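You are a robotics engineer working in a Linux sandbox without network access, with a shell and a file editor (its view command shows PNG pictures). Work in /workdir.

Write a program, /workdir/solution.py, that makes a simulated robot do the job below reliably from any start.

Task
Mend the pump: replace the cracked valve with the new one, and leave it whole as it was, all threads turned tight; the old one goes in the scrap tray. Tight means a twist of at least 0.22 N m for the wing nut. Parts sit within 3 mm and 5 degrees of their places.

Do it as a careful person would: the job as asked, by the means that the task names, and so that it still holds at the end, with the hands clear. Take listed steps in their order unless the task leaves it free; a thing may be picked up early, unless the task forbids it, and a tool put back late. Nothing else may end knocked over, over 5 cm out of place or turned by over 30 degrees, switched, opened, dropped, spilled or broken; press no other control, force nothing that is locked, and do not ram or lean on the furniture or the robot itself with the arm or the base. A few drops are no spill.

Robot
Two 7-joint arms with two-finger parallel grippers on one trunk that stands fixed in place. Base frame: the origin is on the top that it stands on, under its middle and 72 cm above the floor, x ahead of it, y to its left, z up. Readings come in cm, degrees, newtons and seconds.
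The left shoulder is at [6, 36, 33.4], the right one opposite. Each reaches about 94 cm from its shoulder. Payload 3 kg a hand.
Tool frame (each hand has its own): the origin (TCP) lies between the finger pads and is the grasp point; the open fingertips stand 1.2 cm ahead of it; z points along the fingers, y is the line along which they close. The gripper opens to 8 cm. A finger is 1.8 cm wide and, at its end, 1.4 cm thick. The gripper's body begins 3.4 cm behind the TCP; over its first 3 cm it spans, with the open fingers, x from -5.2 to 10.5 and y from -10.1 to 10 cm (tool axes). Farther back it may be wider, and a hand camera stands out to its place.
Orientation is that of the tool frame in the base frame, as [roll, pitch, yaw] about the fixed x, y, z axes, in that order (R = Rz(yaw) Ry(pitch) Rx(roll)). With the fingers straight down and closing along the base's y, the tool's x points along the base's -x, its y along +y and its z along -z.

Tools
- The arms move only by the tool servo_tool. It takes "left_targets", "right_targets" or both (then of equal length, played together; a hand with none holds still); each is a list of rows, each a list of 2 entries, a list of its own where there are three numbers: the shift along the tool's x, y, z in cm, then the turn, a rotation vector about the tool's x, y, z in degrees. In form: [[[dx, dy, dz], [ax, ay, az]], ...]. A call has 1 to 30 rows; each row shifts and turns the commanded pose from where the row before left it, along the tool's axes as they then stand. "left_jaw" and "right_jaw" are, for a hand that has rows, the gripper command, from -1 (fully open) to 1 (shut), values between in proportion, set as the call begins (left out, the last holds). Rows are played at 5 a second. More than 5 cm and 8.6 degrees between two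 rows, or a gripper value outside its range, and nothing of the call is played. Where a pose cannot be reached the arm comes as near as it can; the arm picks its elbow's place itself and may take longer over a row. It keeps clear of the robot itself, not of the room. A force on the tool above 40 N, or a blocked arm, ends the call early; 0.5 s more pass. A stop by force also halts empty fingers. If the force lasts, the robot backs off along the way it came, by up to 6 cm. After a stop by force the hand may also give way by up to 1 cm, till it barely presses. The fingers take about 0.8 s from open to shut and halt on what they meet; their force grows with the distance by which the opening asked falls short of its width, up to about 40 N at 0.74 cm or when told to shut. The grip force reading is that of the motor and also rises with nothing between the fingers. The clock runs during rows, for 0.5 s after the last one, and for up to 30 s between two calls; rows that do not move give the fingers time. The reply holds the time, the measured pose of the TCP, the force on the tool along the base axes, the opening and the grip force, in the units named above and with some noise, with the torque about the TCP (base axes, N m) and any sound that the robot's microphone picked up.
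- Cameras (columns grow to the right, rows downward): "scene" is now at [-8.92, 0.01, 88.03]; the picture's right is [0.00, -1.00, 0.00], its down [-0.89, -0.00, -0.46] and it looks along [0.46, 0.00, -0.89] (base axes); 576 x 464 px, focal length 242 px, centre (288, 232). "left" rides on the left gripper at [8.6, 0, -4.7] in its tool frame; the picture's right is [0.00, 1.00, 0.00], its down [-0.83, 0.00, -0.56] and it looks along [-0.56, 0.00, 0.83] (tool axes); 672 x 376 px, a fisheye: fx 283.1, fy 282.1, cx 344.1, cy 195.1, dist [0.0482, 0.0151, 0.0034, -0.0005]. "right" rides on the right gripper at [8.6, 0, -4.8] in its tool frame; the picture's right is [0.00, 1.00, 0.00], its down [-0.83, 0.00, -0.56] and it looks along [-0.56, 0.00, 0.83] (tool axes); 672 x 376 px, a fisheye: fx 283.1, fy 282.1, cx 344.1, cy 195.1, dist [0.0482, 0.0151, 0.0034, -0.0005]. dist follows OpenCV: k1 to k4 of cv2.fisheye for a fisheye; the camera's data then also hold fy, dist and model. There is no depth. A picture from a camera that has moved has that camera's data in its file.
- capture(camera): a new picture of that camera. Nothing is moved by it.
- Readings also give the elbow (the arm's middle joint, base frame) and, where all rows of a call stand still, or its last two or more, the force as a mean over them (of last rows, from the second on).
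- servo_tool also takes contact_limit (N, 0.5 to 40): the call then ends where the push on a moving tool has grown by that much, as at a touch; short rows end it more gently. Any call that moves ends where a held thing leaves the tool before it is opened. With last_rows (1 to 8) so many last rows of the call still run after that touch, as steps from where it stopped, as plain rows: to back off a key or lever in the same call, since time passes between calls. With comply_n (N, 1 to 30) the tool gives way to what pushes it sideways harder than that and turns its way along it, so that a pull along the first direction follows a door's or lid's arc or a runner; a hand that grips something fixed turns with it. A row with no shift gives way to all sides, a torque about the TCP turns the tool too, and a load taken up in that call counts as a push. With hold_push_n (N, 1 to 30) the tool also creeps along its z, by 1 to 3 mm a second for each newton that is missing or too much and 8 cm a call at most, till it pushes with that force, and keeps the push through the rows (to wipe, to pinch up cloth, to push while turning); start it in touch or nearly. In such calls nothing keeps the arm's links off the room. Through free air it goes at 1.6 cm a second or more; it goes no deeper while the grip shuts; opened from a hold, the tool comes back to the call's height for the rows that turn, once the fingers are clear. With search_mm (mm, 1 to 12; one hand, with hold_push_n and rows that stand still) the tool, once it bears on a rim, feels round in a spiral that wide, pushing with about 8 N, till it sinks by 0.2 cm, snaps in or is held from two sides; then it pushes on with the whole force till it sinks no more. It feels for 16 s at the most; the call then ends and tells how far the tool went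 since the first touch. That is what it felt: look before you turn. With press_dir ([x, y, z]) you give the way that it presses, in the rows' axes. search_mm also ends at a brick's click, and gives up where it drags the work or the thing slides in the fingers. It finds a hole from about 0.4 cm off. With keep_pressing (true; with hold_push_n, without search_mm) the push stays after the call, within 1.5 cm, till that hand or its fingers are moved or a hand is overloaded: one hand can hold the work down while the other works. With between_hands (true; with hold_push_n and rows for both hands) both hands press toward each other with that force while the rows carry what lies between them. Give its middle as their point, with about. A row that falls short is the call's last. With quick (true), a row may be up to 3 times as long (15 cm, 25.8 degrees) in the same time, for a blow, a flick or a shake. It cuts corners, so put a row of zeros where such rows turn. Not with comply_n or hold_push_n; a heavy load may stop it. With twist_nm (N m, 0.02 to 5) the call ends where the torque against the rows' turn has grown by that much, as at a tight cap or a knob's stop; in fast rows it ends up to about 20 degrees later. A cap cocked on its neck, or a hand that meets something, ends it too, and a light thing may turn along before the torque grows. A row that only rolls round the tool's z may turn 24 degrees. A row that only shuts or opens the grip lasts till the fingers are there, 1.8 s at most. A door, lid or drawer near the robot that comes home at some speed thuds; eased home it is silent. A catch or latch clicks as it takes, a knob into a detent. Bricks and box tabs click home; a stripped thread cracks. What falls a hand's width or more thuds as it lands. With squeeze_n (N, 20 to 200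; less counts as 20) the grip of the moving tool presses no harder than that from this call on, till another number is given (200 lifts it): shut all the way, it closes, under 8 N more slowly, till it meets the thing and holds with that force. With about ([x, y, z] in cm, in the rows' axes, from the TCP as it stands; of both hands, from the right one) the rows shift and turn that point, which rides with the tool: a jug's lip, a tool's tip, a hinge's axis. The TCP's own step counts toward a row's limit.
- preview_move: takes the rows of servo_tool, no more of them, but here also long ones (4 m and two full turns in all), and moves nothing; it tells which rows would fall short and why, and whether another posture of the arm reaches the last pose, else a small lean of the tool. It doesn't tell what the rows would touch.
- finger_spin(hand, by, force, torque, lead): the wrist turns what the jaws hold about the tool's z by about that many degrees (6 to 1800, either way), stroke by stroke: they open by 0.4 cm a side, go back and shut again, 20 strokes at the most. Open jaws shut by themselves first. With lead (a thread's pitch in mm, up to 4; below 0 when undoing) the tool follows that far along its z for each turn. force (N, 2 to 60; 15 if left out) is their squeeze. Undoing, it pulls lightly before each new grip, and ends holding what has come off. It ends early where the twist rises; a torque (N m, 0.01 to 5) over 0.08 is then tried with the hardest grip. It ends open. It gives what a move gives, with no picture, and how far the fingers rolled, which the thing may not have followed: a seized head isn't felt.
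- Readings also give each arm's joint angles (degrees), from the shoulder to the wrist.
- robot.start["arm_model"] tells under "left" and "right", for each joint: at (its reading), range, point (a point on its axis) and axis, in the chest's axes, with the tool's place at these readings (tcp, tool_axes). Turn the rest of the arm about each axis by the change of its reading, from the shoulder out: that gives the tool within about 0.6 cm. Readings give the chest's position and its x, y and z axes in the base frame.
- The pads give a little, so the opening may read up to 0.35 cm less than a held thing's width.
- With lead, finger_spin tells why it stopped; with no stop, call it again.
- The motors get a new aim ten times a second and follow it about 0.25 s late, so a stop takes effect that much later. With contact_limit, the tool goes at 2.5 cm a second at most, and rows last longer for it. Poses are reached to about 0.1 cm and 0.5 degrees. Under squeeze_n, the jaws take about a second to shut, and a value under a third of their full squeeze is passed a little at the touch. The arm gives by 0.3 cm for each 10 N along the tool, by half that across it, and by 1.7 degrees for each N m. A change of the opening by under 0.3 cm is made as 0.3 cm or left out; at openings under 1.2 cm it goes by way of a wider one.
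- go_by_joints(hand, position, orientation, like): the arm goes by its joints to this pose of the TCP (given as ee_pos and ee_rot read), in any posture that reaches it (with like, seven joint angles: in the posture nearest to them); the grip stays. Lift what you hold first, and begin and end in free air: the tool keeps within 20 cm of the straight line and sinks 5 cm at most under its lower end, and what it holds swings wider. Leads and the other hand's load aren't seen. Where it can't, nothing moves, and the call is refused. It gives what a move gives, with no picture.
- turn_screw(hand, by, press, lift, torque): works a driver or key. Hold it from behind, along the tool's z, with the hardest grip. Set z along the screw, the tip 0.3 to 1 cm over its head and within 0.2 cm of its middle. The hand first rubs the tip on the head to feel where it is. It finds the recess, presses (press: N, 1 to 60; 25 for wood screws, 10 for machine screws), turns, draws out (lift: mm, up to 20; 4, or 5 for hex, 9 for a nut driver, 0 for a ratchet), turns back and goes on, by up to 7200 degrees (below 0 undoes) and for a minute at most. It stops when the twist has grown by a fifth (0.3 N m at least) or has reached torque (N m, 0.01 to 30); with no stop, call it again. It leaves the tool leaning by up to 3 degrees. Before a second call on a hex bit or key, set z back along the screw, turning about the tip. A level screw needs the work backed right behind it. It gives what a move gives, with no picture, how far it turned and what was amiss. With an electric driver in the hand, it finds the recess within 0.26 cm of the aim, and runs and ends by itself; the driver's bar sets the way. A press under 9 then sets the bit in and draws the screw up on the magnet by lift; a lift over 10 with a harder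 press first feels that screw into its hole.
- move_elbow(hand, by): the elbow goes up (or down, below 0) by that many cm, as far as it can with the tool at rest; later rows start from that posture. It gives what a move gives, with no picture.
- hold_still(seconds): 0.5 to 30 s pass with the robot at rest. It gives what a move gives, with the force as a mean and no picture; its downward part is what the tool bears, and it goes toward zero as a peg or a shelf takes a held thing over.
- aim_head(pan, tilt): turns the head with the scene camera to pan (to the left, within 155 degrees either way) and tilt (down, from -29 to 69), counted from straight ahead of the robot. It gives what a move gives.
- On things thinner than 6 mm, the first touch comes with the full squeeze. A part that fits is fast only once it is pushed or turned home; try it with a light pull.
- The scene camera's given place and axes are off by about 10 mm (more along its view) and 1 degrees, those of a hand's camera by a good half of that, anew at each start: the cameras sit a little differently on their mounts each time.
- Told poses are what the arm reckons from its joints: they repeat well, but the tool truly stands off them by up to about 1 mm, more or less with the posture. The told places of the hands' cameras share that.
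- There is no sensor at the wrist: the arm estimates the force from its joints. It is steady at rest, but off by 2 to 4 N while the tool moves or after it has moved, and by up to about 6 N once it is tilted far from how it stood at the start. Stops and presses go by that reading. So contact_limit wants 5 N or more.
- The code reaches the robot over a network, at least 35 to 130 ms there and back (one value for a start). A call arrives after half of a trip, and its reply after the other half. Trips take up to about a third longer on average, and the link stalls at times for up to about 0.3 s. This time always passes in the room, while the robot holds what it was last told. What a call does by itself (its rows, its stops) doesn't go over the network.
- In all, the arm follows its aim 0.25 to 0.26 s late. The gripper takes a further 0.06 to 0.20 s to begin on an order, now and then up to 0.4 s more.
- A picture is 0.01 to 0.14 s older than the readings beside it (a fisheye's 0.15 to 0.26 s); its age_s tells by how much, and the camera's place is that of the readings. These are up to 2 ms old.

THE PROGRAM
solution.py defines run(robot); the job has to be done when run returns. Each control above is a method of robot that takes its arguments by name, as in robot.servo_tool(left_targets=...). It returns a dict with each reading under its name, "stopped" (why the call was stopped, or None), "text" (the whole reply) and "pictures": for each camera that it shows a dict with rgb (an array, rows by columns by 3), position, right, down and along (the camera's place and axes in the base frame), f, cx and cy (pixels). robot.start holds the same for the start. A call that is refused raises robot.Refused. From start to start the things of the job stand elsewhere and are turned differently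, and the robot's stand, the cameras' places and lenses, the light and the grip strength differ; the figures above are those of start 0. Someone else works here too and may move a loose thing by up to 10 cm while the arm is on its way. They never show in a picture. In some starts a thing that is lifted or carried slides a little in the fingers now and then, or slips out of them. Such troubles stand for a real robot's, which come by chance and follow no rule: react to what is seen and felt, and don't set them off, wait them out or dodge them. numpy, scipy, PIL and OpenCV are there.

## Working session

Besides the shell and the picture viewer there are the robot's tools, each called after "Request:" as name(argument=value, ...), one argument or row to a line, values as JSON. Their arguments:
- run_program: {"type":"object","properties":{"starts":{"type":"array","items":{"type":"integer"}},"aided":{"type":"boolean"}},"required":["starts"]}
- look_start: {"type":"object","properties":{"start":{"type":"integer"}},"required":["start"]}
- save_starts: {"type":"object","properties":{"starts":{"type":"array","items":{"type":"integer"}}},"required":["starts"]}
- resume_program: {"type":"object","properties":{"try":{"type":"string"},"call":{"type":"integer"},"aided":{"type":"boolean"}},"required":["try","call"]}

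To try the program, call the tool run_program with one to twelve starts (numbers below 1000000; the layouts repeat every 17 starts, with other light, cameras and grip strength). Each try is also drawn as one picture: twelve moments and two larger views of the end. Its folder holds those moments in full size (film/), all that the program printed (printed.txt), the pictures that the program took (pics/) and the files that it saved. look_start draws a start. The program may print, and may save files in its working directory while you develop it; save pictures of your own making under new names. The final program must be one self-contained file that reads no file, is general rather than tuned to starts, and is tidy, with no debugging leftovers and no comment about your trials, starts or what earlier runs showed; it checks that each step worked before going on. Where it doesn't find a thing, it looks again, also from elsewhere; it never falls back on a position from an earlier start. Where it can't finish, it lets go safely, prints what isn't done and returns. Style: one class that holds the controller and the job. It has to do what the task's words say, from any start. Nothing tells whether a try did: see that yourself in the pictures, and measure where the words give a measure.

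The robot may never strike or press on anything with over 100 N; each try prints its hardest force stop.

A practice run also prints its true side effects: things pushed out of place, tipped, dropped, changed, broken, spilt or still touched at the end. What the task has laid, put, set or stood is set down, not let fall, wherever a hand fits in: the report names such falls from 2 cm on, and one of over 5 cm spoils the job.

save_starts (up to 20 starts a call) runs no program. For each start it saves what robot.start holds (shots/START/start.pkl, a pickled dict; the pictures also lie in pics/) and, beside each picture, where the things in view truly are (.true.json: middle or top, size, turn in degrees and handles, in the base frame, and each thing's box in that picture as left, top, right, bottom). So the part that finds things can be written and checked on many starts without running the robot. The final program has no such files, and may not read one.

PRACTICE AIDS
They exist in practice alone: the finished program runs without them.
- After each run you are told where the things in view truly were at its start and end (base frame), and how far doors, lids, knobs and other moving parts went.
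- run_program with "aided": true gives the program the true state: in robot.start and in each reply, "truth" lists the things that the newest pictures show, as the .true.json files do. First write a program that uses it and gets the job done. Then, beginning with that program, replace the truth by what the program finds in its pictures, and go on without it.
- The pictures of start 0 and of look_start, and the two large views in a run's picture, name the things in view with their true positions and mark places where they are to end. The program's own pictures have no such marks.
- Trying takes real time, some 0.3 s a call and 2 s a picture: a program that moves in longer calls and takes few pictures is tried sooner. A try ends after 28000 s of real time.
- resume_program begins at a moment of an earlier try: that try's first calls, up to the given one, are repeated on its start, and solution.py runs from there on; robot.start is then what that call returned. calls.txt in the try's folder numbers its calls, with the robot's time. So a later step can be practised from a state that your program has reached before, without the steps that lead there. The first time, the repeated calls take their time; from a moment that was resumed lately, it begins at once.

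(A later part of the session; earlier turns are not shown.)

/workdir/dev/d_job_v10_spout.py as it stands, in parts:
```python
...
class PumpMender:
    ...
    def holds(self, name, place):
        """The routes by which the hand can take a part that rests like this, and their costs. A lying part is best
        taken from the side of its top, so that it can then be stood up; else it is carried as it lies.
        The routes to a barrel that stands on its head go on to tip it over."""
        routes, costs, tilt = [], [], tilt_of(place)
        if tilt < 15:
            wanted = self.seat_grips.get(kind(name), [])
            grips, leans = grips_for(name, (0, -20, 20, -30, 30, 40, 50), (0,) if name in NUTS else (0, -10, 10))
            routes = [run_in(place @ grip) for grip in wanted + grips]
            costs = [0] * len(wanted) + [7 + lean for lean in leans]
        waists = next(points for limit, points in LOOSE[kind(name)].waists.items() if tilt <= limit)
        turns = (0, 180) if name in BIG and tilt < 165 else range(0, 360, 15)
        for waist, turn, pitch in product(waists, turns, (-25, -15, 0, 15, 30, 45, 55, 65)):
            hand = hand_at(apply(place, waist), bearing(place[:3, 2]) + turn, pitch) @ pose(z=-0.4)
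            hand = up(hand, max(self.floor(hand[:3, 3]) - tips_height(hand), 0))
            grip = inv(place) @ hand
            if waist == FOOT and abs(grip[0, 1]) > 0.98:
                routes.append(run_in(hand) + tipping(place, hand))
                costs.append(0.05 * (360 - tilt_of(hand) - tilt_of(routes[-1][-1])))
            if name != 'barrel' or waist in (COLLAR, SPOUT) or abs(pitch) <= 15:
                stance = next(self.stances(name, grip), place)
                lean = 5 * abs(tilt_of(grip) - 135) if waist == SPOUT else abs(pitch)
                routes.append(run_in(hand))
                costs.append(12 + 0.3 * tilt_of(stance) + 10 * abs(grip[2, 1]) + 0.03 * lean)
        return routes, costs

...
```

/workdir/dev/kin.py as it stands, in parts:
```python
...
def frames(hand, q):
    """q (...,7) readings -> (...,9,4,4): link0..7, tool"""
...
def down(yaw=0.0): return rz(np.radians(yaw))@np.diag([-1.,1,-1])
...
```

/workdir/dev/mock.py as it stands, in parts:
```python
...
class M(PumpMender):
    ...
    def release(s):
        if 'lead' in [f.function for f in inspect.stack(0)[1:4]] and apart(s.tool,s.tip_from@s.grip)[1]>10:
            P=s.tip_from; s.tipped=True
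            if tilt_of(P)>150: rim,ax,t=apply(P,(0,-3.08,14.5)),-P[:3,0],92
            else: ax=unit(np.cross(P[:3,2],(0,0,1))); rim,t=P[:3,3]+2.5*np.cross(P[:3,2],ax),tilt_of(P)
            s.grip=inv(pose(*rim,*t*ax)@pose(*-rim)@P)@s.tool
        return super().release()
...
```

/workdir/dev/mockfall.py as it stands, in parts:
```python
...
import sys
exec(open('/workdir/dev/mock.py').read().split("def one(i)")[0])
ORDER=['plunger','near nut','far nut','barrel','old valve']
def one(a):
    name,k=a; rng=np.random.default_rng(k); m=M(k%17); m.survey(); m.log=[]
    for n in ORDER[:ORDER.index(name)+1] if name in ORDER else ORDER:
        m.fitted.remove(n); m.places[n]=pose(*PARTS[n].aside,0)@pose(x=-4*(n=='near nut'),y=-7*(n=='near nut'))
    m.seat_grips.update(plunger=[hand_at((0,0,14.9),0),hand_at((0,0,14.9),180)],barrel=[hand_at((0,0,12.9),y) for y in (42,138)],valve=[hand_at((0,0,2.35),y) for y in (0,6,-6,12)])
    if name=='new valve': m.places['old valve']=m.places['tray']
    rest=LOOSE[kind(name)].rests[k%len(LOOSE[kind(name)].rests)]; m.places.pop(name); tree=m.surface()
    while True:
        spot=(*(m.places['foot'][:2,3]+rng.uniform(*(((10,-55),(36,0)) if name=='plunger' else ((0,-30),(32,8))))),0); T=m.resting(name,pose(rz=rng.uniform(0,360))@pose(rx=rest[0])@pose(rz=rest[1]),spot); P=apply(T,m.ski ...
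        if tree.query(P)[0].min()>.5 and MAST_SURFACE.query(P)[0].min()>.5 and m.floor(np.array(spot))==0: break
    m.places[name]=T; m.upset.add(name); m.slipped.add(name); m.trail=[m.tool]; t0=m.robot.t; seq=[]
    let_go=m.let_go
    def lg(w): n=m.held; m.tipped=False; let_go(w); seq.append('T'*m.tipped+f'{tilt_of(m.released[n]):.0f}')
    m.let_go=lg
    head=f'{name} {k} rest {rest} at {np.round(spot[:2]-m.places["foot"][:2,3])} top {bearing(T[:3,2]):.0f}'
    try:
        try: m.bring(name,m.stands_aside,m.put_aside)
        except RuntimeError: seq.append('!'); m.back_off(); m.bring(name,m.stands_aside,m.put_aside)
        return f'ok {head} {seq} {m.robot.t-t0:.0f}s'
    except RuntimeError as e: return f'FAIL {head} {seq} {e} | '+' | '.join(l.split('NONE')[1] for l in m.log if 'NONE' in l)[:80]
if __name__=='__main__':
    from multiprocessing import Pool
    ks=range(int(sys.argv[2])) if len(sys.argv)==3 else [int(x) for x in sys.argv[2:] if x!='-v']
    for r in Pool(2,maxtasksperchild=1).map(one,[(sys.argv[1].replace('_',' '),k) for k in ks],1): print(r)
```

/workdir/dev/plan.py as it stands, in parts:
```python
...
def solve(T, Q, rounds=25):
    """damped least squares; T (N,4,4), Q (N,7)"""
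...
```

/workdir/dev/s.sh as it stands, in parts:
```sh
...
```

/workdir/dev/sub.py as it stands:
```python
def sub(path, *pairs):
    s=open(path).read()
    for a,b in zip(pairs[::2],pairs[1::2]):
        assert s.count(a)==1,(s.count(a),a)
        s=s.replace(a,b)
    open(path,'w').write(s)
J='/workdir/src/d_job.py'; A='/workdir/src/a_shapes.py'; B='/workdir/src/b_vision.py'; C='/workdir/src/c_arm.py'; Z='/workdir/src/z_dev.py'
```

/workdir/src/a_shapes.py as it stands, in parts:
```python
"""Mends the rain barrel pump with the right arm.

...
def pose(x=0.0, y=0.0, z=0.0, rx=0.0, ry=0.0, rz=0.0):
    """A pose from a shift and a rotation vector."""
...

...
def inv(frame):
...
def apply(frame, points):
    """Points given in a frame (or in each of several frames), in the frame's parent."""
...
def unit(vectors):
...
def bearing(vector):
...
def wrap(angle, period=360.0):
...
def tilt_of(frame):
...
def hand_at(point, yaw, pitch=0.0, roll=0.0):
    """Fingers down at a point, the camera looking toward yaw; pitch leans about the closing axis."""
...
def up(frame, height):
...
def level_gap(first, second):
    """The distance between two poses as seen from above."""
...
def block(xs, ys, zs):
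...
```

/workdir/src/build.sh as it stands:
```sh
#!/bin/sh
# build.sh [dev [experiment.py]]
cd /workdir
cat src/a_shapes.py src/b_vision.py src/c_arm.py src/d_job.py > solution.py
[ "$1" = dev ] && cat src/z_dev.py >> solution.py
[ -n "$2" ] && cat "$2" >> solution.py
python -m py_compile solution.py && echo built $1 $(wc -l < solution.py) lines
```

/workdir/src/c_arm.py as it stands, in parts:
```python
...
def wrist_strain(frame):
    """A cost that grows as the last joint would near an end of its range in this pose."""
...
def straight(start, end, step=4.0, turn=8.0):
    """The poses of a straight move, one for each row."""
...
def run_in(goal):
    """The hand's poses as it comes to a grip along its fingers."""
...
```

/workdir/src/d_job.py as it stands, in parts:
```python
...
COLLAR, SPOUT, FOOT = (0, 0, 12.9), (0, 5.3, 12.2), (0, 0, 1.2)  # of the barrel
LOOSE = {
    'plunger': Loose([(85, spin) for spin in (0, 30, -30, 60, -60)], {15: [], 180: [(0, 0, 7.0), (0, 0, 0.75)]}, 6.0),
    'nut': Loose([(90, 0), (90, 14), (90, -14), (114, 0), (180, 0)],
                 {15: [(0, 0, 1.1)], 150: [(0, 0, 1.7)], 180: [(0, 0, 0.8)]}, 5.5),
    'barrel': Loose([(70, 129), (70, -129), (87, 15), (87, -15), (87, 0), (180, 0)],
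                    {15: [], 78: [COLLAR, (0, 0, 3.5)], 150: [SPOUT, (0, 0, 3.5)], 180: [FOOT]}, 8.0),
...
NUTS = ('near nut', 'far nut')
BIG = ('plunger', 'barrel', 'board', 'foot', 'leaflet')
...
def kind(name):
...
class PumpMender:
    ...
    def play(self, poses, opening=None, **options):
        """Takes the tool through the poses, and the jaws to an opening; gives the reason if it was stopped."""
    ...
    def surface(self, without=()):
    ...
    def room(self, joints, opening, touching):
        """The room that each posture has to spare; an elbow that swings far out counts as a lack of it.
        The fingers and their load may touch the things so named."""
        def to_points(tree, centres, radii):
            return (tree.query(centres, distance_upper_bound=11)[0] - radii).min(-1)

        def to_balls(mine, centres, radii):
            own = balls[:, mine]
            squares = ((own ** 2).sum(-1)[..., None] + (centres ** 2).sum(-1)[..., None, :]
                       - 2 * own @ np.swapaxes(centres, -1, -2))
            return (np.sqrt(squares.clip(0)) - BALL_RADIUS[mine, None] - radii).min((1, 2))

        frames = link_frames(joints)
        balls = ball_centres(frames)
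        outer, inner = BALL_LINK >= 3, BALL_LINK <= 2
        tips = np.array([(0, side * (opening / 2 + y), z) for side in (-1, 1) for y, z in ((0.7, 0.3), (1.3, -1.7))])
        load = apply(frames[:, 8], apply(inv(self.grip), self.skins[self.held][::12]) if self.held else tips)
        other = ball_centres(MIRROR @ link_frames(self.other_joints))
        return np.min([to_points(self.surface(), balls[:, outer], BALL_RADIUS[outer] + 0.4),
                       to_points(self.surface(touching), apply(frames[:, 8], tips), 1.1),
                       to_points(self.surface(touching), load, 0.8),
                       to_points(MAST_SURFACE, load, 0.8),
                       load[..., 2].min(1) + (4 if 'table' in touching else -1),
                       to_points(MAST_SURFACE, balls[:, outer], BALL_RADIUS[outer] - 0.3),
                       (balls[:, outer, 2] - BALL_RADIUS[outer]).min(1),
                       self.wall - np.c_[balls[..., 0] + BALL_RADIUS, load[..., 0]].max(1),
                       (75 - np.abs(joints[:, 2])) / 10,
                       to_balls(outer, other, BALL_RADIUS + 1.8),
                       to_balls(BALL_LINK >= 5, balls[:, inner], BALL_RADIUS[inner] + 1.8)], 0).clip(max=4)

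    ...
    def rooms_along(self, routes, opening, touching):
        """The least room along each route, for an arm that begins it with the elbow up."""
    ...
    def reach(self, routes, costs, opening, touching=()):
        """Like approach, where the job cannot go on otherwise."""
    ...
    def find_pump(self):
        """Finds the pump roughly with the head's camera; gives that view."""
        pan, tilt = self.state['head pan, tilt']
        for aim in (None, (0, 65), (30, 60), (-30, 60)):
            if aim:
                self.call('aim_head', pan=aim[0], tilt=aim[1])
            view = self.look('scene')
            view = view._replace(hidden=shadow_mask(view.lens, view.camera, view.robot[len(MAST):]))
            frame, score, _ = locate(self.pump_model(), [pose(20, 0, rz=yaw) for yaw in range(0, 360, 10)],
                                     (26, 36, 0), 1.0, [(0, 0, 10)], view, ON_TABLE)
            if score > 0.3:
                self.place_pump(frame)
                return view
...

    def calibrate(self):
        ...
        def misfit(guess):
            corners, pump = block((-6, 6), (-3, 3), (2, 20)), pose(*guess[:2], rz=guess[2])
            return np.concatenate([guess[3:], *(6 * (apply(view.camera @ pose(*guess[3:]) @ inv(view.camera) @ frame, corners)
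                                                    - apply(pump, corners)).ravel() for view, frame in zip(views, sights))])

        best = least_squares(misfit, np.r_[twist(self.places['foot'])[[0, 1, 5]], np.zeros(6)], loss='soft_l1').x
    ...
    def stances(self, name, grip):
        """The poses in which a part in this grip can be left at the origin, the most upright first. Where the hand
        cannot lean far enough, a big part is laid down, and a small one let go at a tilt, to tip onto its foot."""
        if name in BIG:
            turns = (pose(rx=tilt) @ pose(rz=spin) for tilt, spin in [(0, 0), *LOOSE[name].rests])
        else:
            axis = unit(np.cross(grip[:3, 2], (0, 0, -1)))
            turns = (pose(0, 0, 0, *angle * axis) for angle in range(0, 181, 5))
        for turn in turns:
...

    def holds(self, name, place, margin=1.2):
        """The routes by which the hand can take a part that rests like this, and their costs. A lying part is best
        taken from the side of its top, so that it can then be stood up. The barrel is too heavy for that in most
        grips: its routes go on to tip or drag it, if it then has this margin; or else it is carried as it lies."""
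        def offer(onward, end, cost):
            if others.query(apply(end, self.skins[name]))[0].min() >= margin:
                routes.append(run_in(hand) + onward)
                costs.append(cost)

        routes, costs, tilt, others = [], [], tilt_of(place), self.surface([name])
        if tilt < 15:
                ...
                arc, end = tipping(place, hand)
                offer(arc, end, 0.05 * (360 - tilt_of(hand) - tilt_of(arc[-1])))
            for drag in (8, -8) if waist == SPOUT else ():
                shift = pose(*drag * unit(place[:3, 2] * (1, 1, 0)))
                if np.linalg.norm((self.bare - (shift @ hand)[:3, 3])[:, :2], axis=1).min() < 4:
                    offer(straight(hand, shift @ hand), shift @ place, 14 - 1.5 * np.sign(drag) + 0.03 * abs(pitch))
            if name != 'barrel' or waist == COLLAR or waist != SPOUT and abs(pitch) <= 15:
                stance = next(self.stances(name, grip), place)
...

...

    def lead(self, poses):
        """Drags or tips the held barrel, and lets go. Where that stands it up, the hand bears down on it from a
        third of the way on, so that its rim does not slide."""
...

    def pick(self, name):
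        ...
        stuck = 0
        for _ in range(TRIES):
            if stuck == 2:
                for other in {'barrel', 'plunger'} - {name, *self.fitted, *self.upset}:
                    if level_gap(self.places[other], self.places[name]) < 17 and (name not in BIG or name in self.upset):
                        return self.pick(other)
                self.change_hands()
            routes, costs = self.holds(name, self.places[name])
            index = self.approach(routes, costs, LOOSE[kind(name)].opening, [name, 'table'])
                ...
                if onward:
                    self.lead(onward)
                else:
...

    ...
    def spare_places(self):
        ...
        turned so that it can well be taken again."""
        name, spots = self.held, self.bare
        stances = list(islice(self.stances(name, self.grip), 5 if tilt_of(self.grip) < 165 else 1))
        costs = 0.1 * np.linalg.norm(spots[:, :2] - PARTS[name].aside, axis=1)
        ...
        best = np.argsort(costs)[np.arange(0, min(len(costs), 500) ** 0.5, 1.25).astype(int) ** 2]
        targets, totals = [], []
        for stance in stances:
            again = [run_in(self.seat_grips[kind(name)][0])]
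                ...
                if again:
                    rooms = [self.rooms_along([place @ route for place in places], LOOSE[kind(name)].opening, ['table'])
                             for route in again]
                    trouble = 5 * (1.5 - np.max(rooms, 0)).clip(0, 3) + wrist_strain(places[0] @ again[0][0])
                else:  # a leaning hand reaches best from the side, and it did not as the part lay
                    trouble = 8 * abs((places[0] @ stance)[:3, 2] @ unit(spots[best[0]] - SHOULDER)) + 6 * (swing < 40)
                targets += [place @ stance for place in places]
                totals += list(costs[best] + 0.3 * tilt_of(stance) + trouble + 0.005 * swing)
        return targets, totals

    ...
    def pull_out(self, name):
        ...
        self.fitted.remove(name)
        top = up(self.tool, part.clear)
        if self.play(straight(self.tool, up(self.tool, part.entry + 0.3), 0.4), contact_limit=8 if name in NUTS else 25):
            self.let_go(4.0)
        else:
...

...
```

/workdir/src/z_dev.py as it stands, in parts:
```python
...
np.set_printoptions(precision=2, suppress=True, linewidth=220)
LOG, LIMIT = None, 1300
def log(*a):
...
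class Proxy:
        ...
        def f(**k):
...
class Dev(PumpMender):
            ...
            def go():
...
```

```bash
cd /workdir && python - <<'E'
exec(open('dev/sub.py').read())
sub(J,
'''            for drag in (8, -8) if waist == SPOUT else ():
                shift = pose(*drag * unit(place[:3, 2] * (1, 1, 0)))
                if np.linalg.norm((self.bare - (shift @ hand)[:3, 3])[:, :2], axis=1).min() < 4:
                    offer(straight(hand, shift @ hand), shift @ place, 14 - 1.5 * np.sign(drag) + 0.03 * abs(pitch))
''','''            for drag in range(0, 360, 45) if waist == SPOUT else ():
                shift = pose(*apply(pose(rz=bearing(place[:3, 2]) + drag), (8, 0, 0)))
                if np.linalg.norm((self.bare - (shift @ hand)[:3, 3])[:, :2], axis=1).min() < 4:
                    offer(straight(hand, shift @ hand), shift @ place, 12.5 + abs(wrap(drag)) / 60 + 0.03 * abs(pitch))
''',
'''wrist_strain(places[0] @ again[0][0])
''','''wrist_strain(places[0] @ again[0][0])
                    if tilt_of(stance) > 60:
                        landings = (places @ np.mean(again[0], 0))[:, :3, 3] * (1, 1, 0)
                        trouble += 4 * (9 - others.query(landings)[0]).clip(0)
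''',
'''        targets, totals = [], []
        for stance in stances:''','''        targets, totals, others = [], [], self.surface()
        for stance in stances:''')
E
src/build.sh dev; export OMP_NUM_THREADS=1 && timeout 570 python dev/mockfall.py barrel 2 3 4 5 10 11 15 16 17 21 22 23 2>&1 | cut -c1-190
```

```text
built dev 1696 lines
ok barrel 2 rest (87, 15) at [14. -5.] top 62 ['87', 'T0'] 37s
FAIL barrel 3 rest (87, -15) at [ 19. -26.] top 66 ['87', '87', '87', '87', '87', '!', '87', '87', '85', '87', '87'] the barrel does not stay where it is put | 
ok barrel 4 rest (87, 0) at [ 30. -11.] top -99 ['87', '87', '87', 'T0'] 129s
ok barrel 5 rest (180, 0) at [26.  1.] top 96 ['180', 'T88', '!', '87', '87', 'T0'] 97s
ok barrel 10 rest (87, 0) at [ 31. -22.] top -152 ['87', '87', '87', 'T0'] 101s
ok barrel 11 rest (180, 0) at [  1. -24.] top -116 ['180', '180', '180', '180', '180', '!', 'T88', '87', 'T0'] 137s
ok barrel 15 rest (87, -15) at [ 23. -17.] top 75 ['!'] 17s
FAIL barrel 16 rest (87, 0) at [11. -6.] top -82 ['87', '!'] the hand cannot get at the barrel |  best room -2.1 |  best room -2.1 |  best room -2.4 |  best room -2.1 |  best ro
FAIL barrel 17 rest (180, 0) at [ 27. -24.] top 111 ['180', '180', '180', '180', '180', '!', '180', '180', '180', '180', '180'] the barrel does not stay where it is put | 
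FAIL barrel 21 rest (87, -15) at [ 32. -22.] top -143 ['87', '!'] the hand cannot get at the barrel |  best room -1.3 |  best room -1.3 |  best room -1.3 |  best room -1.3 |  best ro
ok barrel 22 rest (87, 0) at [18. -7.] top -72 ['87', '87', '87', '87', 'T0', '!'] 78s
FAIL barrel 23 rest (180, 0) at [22. -6.] top -44 ['180', '180', '180', '180', '180', '!', '180', '180', '180', '180', '180'] the barrel does not stay where it is put | 
```

```bash
cd /workdir && python - <<'E'
exec(open('dev/sub.py').read())
sub(J,
'''            for drag in range(0, 360, 45) if waist == SPOUT else ():
                shift = pose(*apply(pose(rz=bearing(place[:3, 2]) + drag), (8, 0, 0)))
                if np.linalg.norm((self.bare - (shift @ hand)[:3, 3])[:, :2], axis=1).min() < 4:
                    offer(straight(hand, shift @ hand), shift @ place, 12.5 + abs(wrap(drag)) / 60 + 0.03 * abs(pitch))
''','',
'''        def offer(onward, end, cost):
            if others.query(apply(end, self.skins[name]))[0].min() >= margin:
                routes.append(run_in(hand) + onward)
                costs.append(cost)

''','',
'''                offer(arc, end, 0.05 * (360 - tilt_of(hand) - tilt_of(arc[-1])))
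''','''                if others.query(apply(end, self.skins[name]))[0].min() >= margin:
                    routes.append(run_in(hand) + arc)
                    costs.append(0.05 * (360 - tilt_of(hand) - tilt_of(arc[-1])))
''',
'''waist == COLLAR or waist != SPOUT and abs(pitch) <= 15:''','''waist in (COLLAR, SPOUT) or abs(pitch) <= 15:''',
'''its routes go on to tip or drag it, if it then has this margin; or else it is carried as it lies.''',
'''its routes go on to tip it, if it lands with this margin, or else it is carried as it lies.''',
'''        cannot lean far enough, a big part is laid down, and a small one let go at a tilt, to tip onto its foot."""
        if name in BIG:
            turns = (pose(rx=tilt) @ pose(rz=spin) for tilt, spin in [(0, 0), *LOOSE[name].rests])
''','''        cannot lean far enough, a big part is laid down, and a small one let go at a tilt, to tip onto its foot.
        Held by its spout, the barrel cannot be stood up, as it would swing."""
        if name in BIG:
            upright = [(0, 0)] if np.hypot(*grip[:2, 3]) < 3 else []
            turns = (pose(rx=tilt) @ pose(rz=spin) for tilt, spin in upright + LOOSE[name].rests)
''',
'''        """Drags or tips the held barrel, and lets go.''','''        """Tips the held barrel, and lets go.''',
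'''    def lead(self, poses):''','''    def tip(self, poses):''','self.lead(onward)','self.tip(onward)')
s=open('dev/mock.py').read()
s=s.replace("if 'lead' in [f.function","if 'tip' in [f.function")
open('dev/mock.py','w').write(s)
s=open('dev/mockfall.py').read()
s=s.replace("    m.let_go=lg\n","""    m.let_go=lg
    if '-d' in sys.argv:
        pick=m.pick
        def pk(n):
            P=m.places[n]; r,c=m.holds(n,P,0); r2,_=m.holds(n,P); t=[x for x in r if len(x)>3]
            print(k,P[:3,3],round(bearing(P[:3,0])),round(tilt_of(P)),'tips',len(t),'free',sum(len(x)>3 for x in r2),m.rooms_along(t,8,[n,'table']).round(1) if t else '',flush=True); pick(n)
        m.pick=pk
""").replace("if x!='-v'","if x[0]!='-'")
open('dev/mockfall.py','w').write(s)
E
src/build.sh dev; export OMP_NUM_THREADS=1 && timeout 570 python dev/mockfall.py barrel 17 23 -d 2>&1 | cut -c1-190
```

```text
built dev 1691 lines
17 [ 44.2 -14.4  14.5] -159 180 tips 16 free 16 [-4.1 -2.9 -2.8 -2.7 -3.3 -3.3 -3.3 -3.1 -9.  -9.  -2.8 -2.9 -2.8 -3.4 -4.2 -4.8]
23 [33.8  9.8 14.5] 46 180 tips 16 free 16 [ -9.   -9.   -9.   -9.   -9.   -2.4  -1.7  -2.6  -3.2  -3.   -3.4  -8.2 -11.8 -12.  -12.2  -9. ]
23 [44.2 -8.5 14.5] -20 180 tips 16 free 16 [-2.6 -3.1 -4.2 -5.3 -9.  -9.  -9.  -9.  -9.  -4.6 -9.  -9.  -9.  -9.  -1.7 -2.5]
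17 [44.5 -8.9 14.5] -80 180 tips 32 free 32 [ -9.  -20.7 -15.6 -11.3 -10.1  -8.2  -6.6  -4.9  -9.  -20.4 -15.6 -11.   -9.8  -9.   -6.6  -9.   -5.5  -9.6 -15.6 -20.7  -9.   -9.   -9.   -9.   
23 [44.2 -8.5 14.5] -20 180 tips 16 free 16 [-2.5 -3.1 -4.2 -5.3 -9.  -9.  -9.  -9.  -9.  -4.6 -9.  -9.  -9.  -9.  -1.7 -2.5]
17 [48.5 -3.7 14.5] -60 180 tips 16 free 16 [ -9.   -9.   -9.  -12.   -9.   -9.   -9.   -9.   -7.8 -10.8  -9.   -9.   -9.   -9.   -9.   -9. ]
23 [45.4 10.4 14.5] -40 180 tips 16 free 16 [-7.6 -9.  -9.  -9.  -9.  -9.  -9.  -9.  -9.  -9.  -9.  -9.  -7.1 -9.  -9.  -9. ]
17 [44.5 -8.7 14.5] -60 180 tips 32 free 32 [ -3.1  -6.6 -12.1  -9.   -9.   -9.   -9.   -9.   -9.   -7.4 -12.1  -9.   -9.   -9.   -9.   -9.   -9.   -9.  -12.1  -8.3  -9.   -9.   -3.9  -9.   
23 [45.4 -1.6 14.5] -40 180 tips 16 free 16 [-7.9 -9.1 -9.  -9.  -9.  -9.  -9.  -9.  -9.  -9.  -9.  -8.8 -9.  -9.  -9.  -9. ]
17 [48.5 -2.7 14.5] -60 180 tips 16 free 16 [ -7.8 -10.8  -9.   -9.   -9.   -9.   -9.   -9.   -9.   -9.   -9.  -12.   -9.   -9.   -9.   -9. ]
23 [44.4 -8.6 14.5] -40 180 tips 16 free 16 [ -7.2  -8.4 -10.4  -9.   -9.   -9.   -9.   -9.   -9.   -9.  -10.4  -9.   -9.   -9.   -9.   -9. ]
17 [ 50.5 -12.7  14.5] -60 180 tips 16 free 16 [-10.  -12.9 -18.1  -9.   -9.   -9.   -9.   -9.   -9.   -9.  -18.1 -13.9 -12.9  -9.   -9.   -9. ]
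23 [45.5 10.3 14.5] -60 180 tips 32 free 32 [-10.8  -9.   -9.   -9.   -9.   -9.   -9.   -9.   -9.   -9.   -9.   -9.  -13.2 -11.3  -9.   -9.   -9.   -9.   -9.   -9.  -12.5 -11.1  -9.   -9.   
17 [44.5 -7.7 14.5] -60 180 tips 32 free 32 [ -3.1  -6.6 -12.1  -9.   -9.   -9.   -9.   -9.   -5.1  -7.4 -12.1  -9.   -9.   -9.   -9.   -9.   -9.   -9.  -12.1  -8.3  -9.   -9.   -3.9  -9.   
23 [45.5 -1.7 14.5] -60 180 tips 32 free 32 [ -9.   -9.  -18.  -14.3 -13.1  -9.   -9.   -8.3  -9.   -9.  -18.  -13.4 -12.5  -9.   -9.   -9.   -9.  -12.5 -18.   -9.   -9.   -9.   -9.   -9.  -
17 [49.5  3.9 14.5] -100 180 tips 16 free 16 [ -9.   -9.  -20.6 -16.1 -14.9 -13.1 -11.6  -9.9 -10.7 -14.8 -20.6  -9.   -9.   -9.   -9.   -9. ]
23 [ 41.5 -13.7  14.5] -60 180 tips 16 free 16 [ -9.   -9.1 -14.1 -18.3  -9.   -9.   -9.   -9.  -20.6 -18.3 -14.1  -9.7  -9.   -9.   -9.   -9. ]
17 [ 51.5 -10.9  14.5] -80 180 tips 16 free 16 [ -9.   -9.  -22.6 -18.2 -17.   -9.   -9.  -11.9 -12.5 -16.7 -22.6  -9.   -9.   -9.   -9.   -9. ]
23 [43.4  4.4 14.5] -40 180 tips 32 free 32 [-9.  -9.  -9.  -6.5 -5.1 -9.  -9.  -9.  -9.  -9.  -9.  -8.  -6.9 -9.  -9.  -9.  -5.5 -6.7 -9.  -9.  -9.  -9.  -9.  -9.  -7.4 -8.4 -9.  -9.  -9.  
17 [47.5 -1.7 14.5] -60 180 tips 16 free 16 [ -9.   -9.   -9.  -10.9  -9.   -9.   -9.   -9.   -7.1  -9.9  -9.   -9.   -9.   -9.   -9.   -9. ]
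FAIL barrel 17 rest (180, 0) at [ 27. -24.] top 111 ['180', '180', '180', '180', '180', '!', '180', '180', '180', '180', '180'] the barrel does not stay where it is put | 
FAIL barrel 23 rest (180, 0) at [22. -6.] top -44 ['180', '180', '180', '180', '180', '!', '180', '180', '180', '180', '180'] the barrel does not stay where it is put | 
```

```bash
cd /workdir && python - <<'E'
exec(open('dev/sub.py').read())
sub(J,
'''        The fingers and their load may touch the things so named."""''',
'''        The fingers and their load may touch the things so named; a load that is named counts as set down."""''',
'''        load = apply(frames[:, 8], apply(inv(self.grip), self.skins[self.held][::12]) if self.held else tips)
''','''        laden = self.held and self.held not in touching
        load = apply(frames[:, 8], apply(inv(self.grip), self.skins[self.held][::12]) if laden else tips)
''',
'''                    rooms = [self.rooms_along([place @ route for place in places], LOOSE[kind(name)].opening, ['table'])
                             for route in again]
''','''                    rooms = [self.rooms_along([place @ route for place in places], opening, [name, 'table'])
                             for route in again]
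''',
'''        name, spots = self.held, self.bare
''','''        name, spots, opening = self.held, self.bare, LOOSE[kind(self.held)].opening
''')
E
src/build.sh dev; export OMP_NUM_THREADS=1 && timeout 575 python dev/mockfall.py barrel 2 3 4 5 10 11 15 16 17 21 22 23 2>&1 | cut -c1-190
```

```text
built dev 1692 lines
ok barrel 2 rest (87, 15) at [14. -5.] top 62 ['87', 'T0'] 40s
ok barrel 3 rest (87, -15) at [ 19. -26.] top 66 ['87', '!'] 33s
ok barrel 4 rest (87, 0) at [ 30. -11.] top -99 ['87', '87', '!'] 95s
ok barrel 5 rest (180, 0) at [26.  1.] top 96 ['180', 'T88', '87', '87', 'T0', '!'] 104s
ok barrel 10 rest (87, 0) at [ 31. -22.] top -152 ['87', 'T0'] 34s
ok barrel 11 rest (180, 0) at [  1. -24.] top -116 ['180', 'T88', '87', 'T0'] 72s
ok barrel 15 rest (87, -15) at [ 23. -17.] top 75 ['!'] 17s
ok barrel 16 rest (87, 0) at [11. -6.] top -82 ['87', 'T0'] 41s
ok barrel 17 rest (180, 0) at [ 27. -24.] top 111 ['180', 'T88', '!', '87', 'T0'] 89s
ok barrel 21 rest (87, -15) at [ 32. -22.] top -143 ['87', 'T0'] 45s
ok barrel 22 rest (87, 0) at [18. -7.] top -72 ['87', '87', 'T0'] 64s
ok barrel 23 rest (180, 0) at [22. -6.] top -44 ['180', 'T88', '87', 'T0'] 70s
```

```bash
cd /workdir && cp src/d_job.py dev/d_job_v11.py && sed -i 's/LOG, LIMIT = None, 1300/LOG, LIMIT = None, 800/' src/z_dev.py && src/build.sh dev && sed -i 's/LOG, LIMIT = None, 800/LOG, LIMIT = None, 1300/' src/z_dev.py
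```

```text
built dev 1692 lines
```

Request:
resume_program(
  try="runs/028_start146",
  call=204,
  aided=true,
)

```text
start 146: the program ran to its end; ended at 800 s after 256 calls; force stops 0; side effects: none; picture: runs/041_start146/film.png
truly, at the start (base frame, cm): new valve middle [16.0, -5.0, 1.1], turned 63.0 degrees; pump barrel middle [8.9, 15.0, 12.6], turned -90.0 degrees; pump plunger middle [12.0, 15.0, 17.9], turned -90.0 degrees; wing nut middle [12.0, 21.4, 20.1], turned -90.0 degrees; wing nut middle [12.0, 8.6, 20.1], turned -90.0 degrees; scrap top [4.0, -21.0, 0.4], turned 0.0 degrees; leaflet middle [36.2, 51.4, 13.3], turned -78.0 degrees
truly, at the end (base frame, cm): pump barrel middle [8.9, 15.1, 12.7], turned -90.0 degrees; wing nut middle [12.0, 21.4, 20.1], turned 144.0 degrees; wing nut middle [12.0, 8.6, 20.1], turned 86.0 degrees; cracked valve middle [2.3, -19.7, 1.5], turned -90.0 degrees; scrap top [4.0, -21.0, 0.4], turned 0.0 degrees; leaflet middle [36.2, 51.4, 13.3], turned -78.0 degrees
Trying to put in the barrel: the barrel slipped out of the fingers
CRASH KeyError('out of time')
```

```bash
cd /workdir && K=barrel dev/s.sh 041_start146 "put in the barrel" "put in the far" 140 150 | grep -v "^Trace\|File\|\^\^\|<take<\|take<pick" | head -60
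```

```text
=== put in the barrel (snap_204) t=318.2 cpu=1
#206 323.2 pick 14 {jaw-1.0} p[41.57,6.82,18.81] r[-179.9,0.2,-58.3] F[0.2,-1.2,0.8] Tz0.08 w7.99 
 reach [41.55 6.81 12.9 ] yaw 122 lean [0. 0.] room 0.9 of 88
 view_211 barrel[29.1,12.6,5.9]/-119/87
 sight barrel NONE 
 sight barrel [23.35 16.55 2.48] yaw 61 tilt 87 upset
#213 342.4 pick 26 {jaw-1.0} p[35.86,8.03,13.9] r[180.0,-29.9,150.6] F[2.0,-0.7,1.6] Tz0.16 w7.99 
 reach [33.25 9.54 8.7 ] yaw 330 lean [-0. 30.] room 1.1 of 22
 view_216 barrel[29.1,12.6,5.9]/-119/87
 sight barrel [23.44 16.67 2.33] yaw 61 tilt 86 upset
#222 376.9 reach 28 p[40.95,17.2,12.92] r[-164.0,-29.6,-99.1] F[-1.8,-0.3,-4.9] Tz0.09 w1.69 
 reach [40.88 17.15 8.88] yaw 89 lean [13.77 31.14] room 0.6 of 972
#224 378.9 set_down<put_aside<insert 4 {lim15} p[40.89,17.05,9.83] r[-163.6,-30.5,-99.3] F[-2.2,-0.6,-5.5] Tz0.18 w1.69 
#225 380.6 set_down<put_aside<insert 5 {lim6} p[40.93,17.21,9.04] r[-163.6,-30.6,-98.7] F[0.1,-2.6,-3.2] Tz0.14 w1.69 
#227 383.3 move<let_go<set_down 3 p[39.64,20.3,13.82] r[-163.5,-30.5,-98.8] F[-0.9,-1.5,-0.3] Tz0.13 w3.49 
 view_229 barrel[40.9,11.9,5.9]/-8/87
 sight barrel [40.75 4.76 2.46] yaw 172 tilt 86 upset
#231 395.0 pick 13 {jaw-1.0} p[41.01,6.56,8.9] r[-179.9,15.3,-97.4] F[0.0,-0.7,2.4] Tz-0.12 w7.99 
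 reach [41.18 8.12 3.06] yaw 83 lean [ -0. -15.] room 0.6 of 22
 view_234 barrel[40.9,11.9,5.9]/-8/87
 sight barrel [40.43 4.58 2.53] yaw 171 tilt 87 upset
#235 400.8 move<settle<take 1 p[40.63,6.42,8.78] r[-179.9,15.2,-98.5] F[0.4,-0.6,1.2] Tz0.06 w7.99 
#241 433.6 reach 8 p[37.39,13.87,7.39] r[-178.5,15.7,-70.1] F[2.6,-1.9,1.4] Tz0.21 w4.97 
 reach [37.36 13.9 3.15] yaw 110 lean [ 1.19 -14.81] room 2.8 of 1296
#243 435.8 set_down<put_aside<insert 4 {lim15} p[37.4,13.87,4.16] r[-179.2,14.9,-69.6] F[2.3,-3.5,0.8] Tz0.11 w5.0 
#244 437.4 set_down<put_aside<insert 5 {lim6} p[37.39,13.82,3.14] r[-178.4,14.9,-69.5] F[2.0,-3.4,2.1] Tz0.11 w5.0 
#246 440.5 move<let_go<set_down 3 p[37.64,12.46,8.61] r[-178.6,13.9,-69.6] F[0.5,-1.1,0.6] Tz0.01 w6.8 
 view_248 barrel[35.3,17.0,5.9]/19/87
 sight barrel [38.46 10.69 2.52] yaw -160 tilt 87 upset
#250 451.4 pick 10 {jaw-1.0} p[32.52,23.07,14.42] r[-179.9,-15.2,-69.5] F[-0.8,-0.9,0.2] Tz0.03 w7.99 
 reach [33.08 21.51 8.67] yaw 111 lean [ 0. 15.] room 0.5 of 38
 view_253 barrel[35.3,17.0,5.9]/19/87
 sight barrel [38.62 10.56 2.58] yaw -161 tilt 87 upset
#254 458.1 move<settle<take 1 p[32.83,22.72,14.52] r[-179.9,-15.1,-69.5] F[-1.0,-0.7,0.9] Tz0.05 w7.99 
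#258 465.5 tip<pick<bring 12 p[35.24,15.93,13.26] r[179.9,13.9,-69.4] F[0.1,0.1,-5.4] Tz0.06 w1.69 
#259 470.9 tip<pick<bring 24 {'hold_push_n': 6,'press_dir': [0.2402280424772637,-0.001694219010543424,0.9707150030928162]} p[40.57,2.12,12.44] r[-179.
#261 474.1 move<let_go<tip 3 p[41.87,-1.95,16.24] r[-179.8,47.2,-69.8] F[1.8,0.6,1.6] Tz0.34 w3.49 
 view_263 barrel[41.1,4.3,7.3]/12/0
 sight barrel [40.51 7.46 0. ] yaw 12 tilt 0 
#265 486.3 pick 16 {jaw-1.0} p[40.54,7.39,18.87] r[179.6,-0.1,-125.6] F[0.4,-1.7,-0.8] Tz-0.23 w7.99 
 reach [40.51 7.46 12.9 ] yaw 54 lean [-0. 0.] room 0.9 of 88
 view_270 barrel[41.1,4.3,7.3]/12/0
 sight barrel [40.51 7.26 0. ] yaw -168 tilt 0 
#272 496.5 pick 18 {jaw-1.0} p[40.5,7.19,18.93] r[-179.9,0.1,-29.8] F[-0.3,-1.3,-0.1] Tz0.03 w7.99 
 reach [40.51 7.26 12.9 ] yaw 150 lean [-0. -0.] room 0.9 of 88
 view_275 barrel[41.1,4.3,7.3]/12/0
 sight barrel [40.47 7.23 0. ] yaw -168 tilt 0 
!!! RuntimeError('the barrel slipped out of the fingers') ['bring:1529','pick:1249','rise:716','move:698','travel:701','play:692','call:673']
#280 505.8 back_off<<module><_run_code 2 p[40.44,7.2,18.87] r[180.0,0.1,-29.8] F[0.7,-1.4,-0.7] Tz0.03 w0.0 
=== put in the barrel (snap_280) t=505.8 cpu=85
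 view_282 barrel[40.9,4.3,7.3]/12/0
 sight barrel [40.23 7.26 0. ] yaw -167 tilt 0 
#284 516.1 pick 4 {jaw-1.0} p[40.22,7.3,18.92] r[180.0,0.1,-29.3] F[1.2,-1.1,0.8] Tz-0.04 w7.99 
 reach [40.23 7.26 12.9 ] yaw 151 lean [-0. -0.] room 0.9 of 88
 view_287 barrel[40.9,4.3,7.3]/12/0
 sight barrel [40.29 7.25 0. ] yaw -167 tilt 0 
#293 528.9 insert 16 p[12.1,15.05,35.4] r[-179.8,0.1,-131.1] F[0.6,-2.0,-6.5] Tz0.07 w6.16 
 reach [12.04 14.98 18.37] yaw 49 lean [ 0. -0.1] room 2.3 of 1
 view_296 barrel[9.0,15.0,29.7]/-90/0
 load moved in hand by [-0.03 0. 0. 0.11 -0.29 -0.23]
```

```bash
cd /workdir && src/build.sh && awk 'length>120{print FILENAME":"FNR": "length}' src/[a-d]_*.py; python - <<'E'
import ast,re,collections
s=open('/workdir/solution.py').read(); t=ast.parse(s)
names=collections.Counter(re.findall(r'[A-Za-z_]\w*',s))
defs=[n.name for n in ast.walk(t) if isinstance(n,(ast.FunctionDef,ast.ClassDef))]
defs+=[x.id for n in t.body if isinstance(n,ast.Assign) for tt in n.targets for x in ast.walk(tt) if isinstance(x,ast.Name)]
defs+=[a.asname or a.name for n in t.body if isinstance(n,(ast.Import,ast.ImportFrom)) for a in n.names]
uses=collections.Counter([n.id for n in ast.walk(t) if isinstance(n,ast.Name) and isinstance(n.ctx,ast.Load)]+[n.attr for n in ast.walk(t) if isinstance(n,ast.Attribute) and isinstance(n.ctx,ast.Load)])
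print('unused',[d for d in defs if not uses[d]])
for f in ast.walk(t):
    if isinstance(f,ast.FunctionDef):
        st={n.id for n in ast.walk(f) if isinstance(n,ast.Name) and isinstance(n.ctx,ast.Store)}|{a.arg for a in f.args.args}
        ld={n.id for n in ast.walk(f) if isinstance(n,ast.Name) and isinstance(n.ctx,ast.Load)}
        if st-ld-{'_','self'}: print(f.name,st-ld-{'_','self'})
print([ (f.name,f.end_lineno-f.lineno) for f in ast.walk(t) if isinstance(f,ast.FunctionDef) and f.end_lineno-f.lineno>28])
E
awk 'length>120' src/[a-d]_*.py; python -m pyflakes solution.py 2>&1 | head -3
```

```text
built 1592 lines
src/c_arm.py:69: 122
src/d_job.py:484: 125
src/d_job.py:558: 126
src/d_job.py:559: 124
src/d_job.py:684: 121
src/d_job.py:804: 121
unused ['__init__']
find_pump {'tilt', 'pan'}
[('fit', 31), ('room', 29), ('sight', 35), ('calibrate', 30), ('pick', 29), ('spare_places', 35), ('lower', 29)]
        step = (slopes @ np.linalg.solve(np.swapaxes(slopes, 1, 2) @ slopes + 1e-3 * np.eye(6), error[..., None]))[..., 0]
            spots = [[hand_at((x, y, z + higher), yaw + turn) @ pose(x=8)] for higher in (0, 6, 12) for turn in (0, -25, 25)]
            return np.concatenate([guess[3:], *(6 * (apply(view.camera @ pose(*guess[3:]) @ inv(view.camera) @ frame, corners)
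                                                    - apply(pump, corners)).ravel() for view, frame in zip(views, sights))])
                    if level_gap(self.places[other], self.places[name]) < 17 and (name not in BIG or name in self.upset):
        if self.play(straight(self.tool, up(self.tool, part.entry + 0.3), 0.4), contact_limit=8 if name in NUTS else 25):
python3.13: No module named pyflakes
```

```bash
cd /workdir && python - <<'E'
exec(open('dev/sub.py').read())
sub(C,
'''        step = (slopes @ np.linalg.solve(np.swapaxes(slopes, 1, 2) @ slopes + 1e-3 * np.eye(6), error[..., None]))[..., 0]
''','''        damped = np.swapaxes(slopes, 1, 2) @ slopes + 1e-3 * np.eye(6)
        step = (slopes @ np.linalg.solve(damped, error[..., None]))[..., 0]
''')
sub(J,
'''            spots = [[hand_at((x, y, z + higher), yaw + turn) @ pose(x=8)] for higher in (0, 6, 12) for turn in (0, -25, 25)]
''','''            spots = [[hand_at((x, y, z + higher), yaw + turn) @ pose(x=8)]
                     for higher, turn in product((0, 6, 12), (0, -25, 25))]
''',
'''            corners, pump = block((-6, 6), (-3, 3), (2, 20)), pose(*guess[:2], rz=guess[2])
            return np.concatenate([guess[3:], *(6 * (apply(view.camera @ pose(*guess[3:]) @ inv(view.camera) @ frame, corners)
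                                                    - apply(pump, corners)).ravel() for view, frame in zip(views, sights))])
''','''            corners, pump, mount = block((-6, 6), (-3, 3), (2, 20)), pose(*guess[:2], rz=guess[2]), pose(*guess[3:])
            seen = np.array([view.camera @ mount @ inv(view.camera) @ frame for view, frame in zip(views, sights)])
            return np.r_[guess[3:], 6 * (apply(seen, corners) - apply(pump, corners)).ravel()]
''',
'''            if stuck == 2:
                for other in {'barrel', 'plunger'} - {name, *self.fitted, *self.upset}:
                    if level_gap(self.places[other], self.places[name]) < 17 and (name not in BIG or name in self.upset):
                        return self.pick(other)
''','''            if stuck == 2:
                is_low = name not in BIG or name in self.upset
                for other in sorted({'barrel', 'plunger'} - {name, *self.fitted, *self.upset}):
                    if is_low and level_gap(self.places[other], self.places[name]) < 17:
                        return self.pick(other)
''',
'''        top = up(self.tool, part.clear)
        if self.play(straight(self.tool, up(self.tool, part.entry + 0.3), 0.4), contact_limit=8 if name in NUTS else 25):
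''','''        free, top = up(self.tool, part.entry + 0.3), up(self.tool, part.clear)
        if self.play(straight(self.tool, free, 0.4), contact_limit=8 if name in NUTS else 25):
''',
'''        pan, tilt = self.state['head pan, tilt']
''','')
sub(A,'"""Mends the rain barrel pump with the right arm.','"""Mends the rain barrel pump with the right arm; the left one fetches what the right one cannot reach.')
E
grep -n "def holds" src/d_job.py; sed -n '/def holds/,/def take/p;/def spare_places/,/def put_aside/p;/^def tipping/,/^class/p' src/d_job.py
```

```text
613:    def holds(self, name, place, margin=1.2):
def tipping(place, hand):
    """The hand's poses as it tips the fallen barrel over its rim: from its head onto its back, or from its back onto
    its foot; and the barrel's pose after that. The hand turns along only till the dead point is passed; then the
    barrel swings between the pads."""
    if tilt_of(place) > 150:
        axis, rim, turn, dead = -place[:3, 0], apply(place, (0, -3.08, 14.5)), 92, 30
    else:
        axis, rim, turn, dead = unit(np.cross(place[:3, 2], (0, 0, 1))), apply(place, (0, 0, 0.15)) * (1, 1, 0), 87, 62
    arm = hand[:3, 3] - rim
    return [nudged(hand, np.r_[apply(pose(0, 0, 0, *angle * axis), arm) - arm, min(angle, dead) * axis])
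            for angle in np.linspace(0, turn, 13)[1:]], pose(*rim, *turn * axis) @ pose(*-rim) @ place


class PumpMender:
    def holds(self, name, place, margin=1.2):
        """The routes by which the hand can take a part that rests like this, and their costs. A lying part is best
        taken from the side of its top, so that it can then be stood up. The barrel is too heavy for that in most
        grips: its routes go on to tip it, if it lands with this margin, or else it is carried as it lies."""
        routes, costs, tilt, others = [], [], tilt_of(place), self.surface([name])
        if tilt < 15:
            wanted = self.seat_grips.get(kind(name), [])
            grips, leans = grips_for(name, (0, -20, 20, -30, 30, 40, 50), (0,) if name in NUTS else (0, -10, 10))
            routes = [run_in(place @ grip) for grip in wanted + grips]
            costs = [0] * len(wanted) + [7 + lean for lean in leans]
        waists = next(points for limit, points in LOOSE[kind(name)].waists.items() if tilt <= limit)
        turns = (0, 180) if name in BIG and tilt < 165 else range(0, 360, 15)
        for waist, turn, pitch in product(waists, turns, (-25, -15, 0, 15, 30, 45, 55, 65)):
            hand = hand_at(apply(place, waist), bearing(place[:3, 2]) + turn, pitch) @ pose(z=-0.4)
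            hand = up(hand, max(self.floor(hand[:3, 3]) - tips_height(hand), 0))
            grip = inv(place) @ hand
            if waist == SPOUT or waist == FOOT and abs(grip[0, 1]) > 0.98:
                arc, end = tipping(place, hand)
                if others.query(apply(end, self.skins[name]))[0].min() >= margin:
                    routes.append(run_in(hand) + arc)
                    costs.append(0.05 * (360 - tilt_of(hand) - tilt_of(arc[-1])))
            if name != 'barrel' or waist in (COLLAR, SPOUT) or abs(pitch) <= 15:
                stance = next(self.stances(name, grip), place)
                routes.append(run_in(hand))
                costs.append(12 + 0.3 * tilt_of(stance) + 10 * abs(grip[2, 1]) + 0.03 * abs(pitch))
        return routes, costs

    def take(self, name, goal, back=(0, 0, 1)):
    def spare_places(self):
        """Poses for the held part on bare table, and their costs: it should stand away from the rest, and be
        turned so that it can well be taken again."""
        name, spots, opening = self.held, self.bare, LOOSE[kind(self.held)].opening
        stances = list(islice(self.stances(name, self.grip), 5 if tilt_of(self.grip) < 165 else 1))
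        costs = 0.1 * np.linalg.norm(spots[:, :2] - PARTS[name].aside, axis=1)
        costs += 2 * ((31 if name in BIG else 36) - np.linalg.norm(spots - SHOULDER, axis=1)).clip(0)
        costs += 2 * (spots[:, 0] + 12 - self.wall).clip(0)
        for other, place in self.places.items():
            wanted = 8 if other in NUTS and tilt_of(stances[0]) < 60 else 14
            wanted = 21 if name == 'plunger' or other in BIG and kind(name) != 'valve' else wanted
            costs = costs + (wanted - np.linalg.norm(spots[:, :2] - place[:2, 3], axis=1)).clip(0)
        for other, place in self.parked:
            costs = costs + 2 * (other == name) * (np.linalg.norm(spots[:, :2] - place[:2, 3], axis=1) < 6)
        best = np.argsort(costs)[np.arange(0, min(len(costs), 500) ** 0.5, 1.25).astype(int) ** 2]
        targets, totals, others = [], [], self.surface()
        for stance in stances:
            again = [run_in(self.seat_grips[kind(name)][0])]
            if tilt_of(stance) > 60:
                routes, prices = self.holds(name, stance, margin=0)
                again = [routes[index] for index in np.argsort(prices)[:4] if len(routes[index]) > 3]
            for yaw in range(0, 360, 20):
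                places = [pose(*spots[index], rz=yaw) for index in best]
                swing = abs(wrap(heading(places[0] @ stance @ self.grip) - heading(self.tool)))
                if again:
                    rooms = [self.rooms_along([place @ route for place in places], opening, [name, 'table'])
                             for route in again]
                    trouble = 5 * (1.5 - np.max(rooms, 0)).clip(0, 3) + wrist_strain(places[0] @ again[0][0])
                    if tilt_of(stance) > 60:
                        landings = (places @ np.mean(again[0], 0))[:, :3, 3] * (1, 1, 0)
                        trouble += 4 * (9 - others.query(landings)[0]).clip(0)
                else:  # a leaning hand reaches best from the side, and it did not as the part lay
                    trouble = 8 * abs((places[0] @ stance)[:3, 2] @ unit(spots[best[0]] - SHOULDER)) + 6 * (swing < 40)
                targets += [place @ stance for place in places]
                totals += list(costs[best] + 0.3 * tilt_of(stance) + trouble + 0.005 * swing)
        return targets, totals

    def put_aside(self):
```

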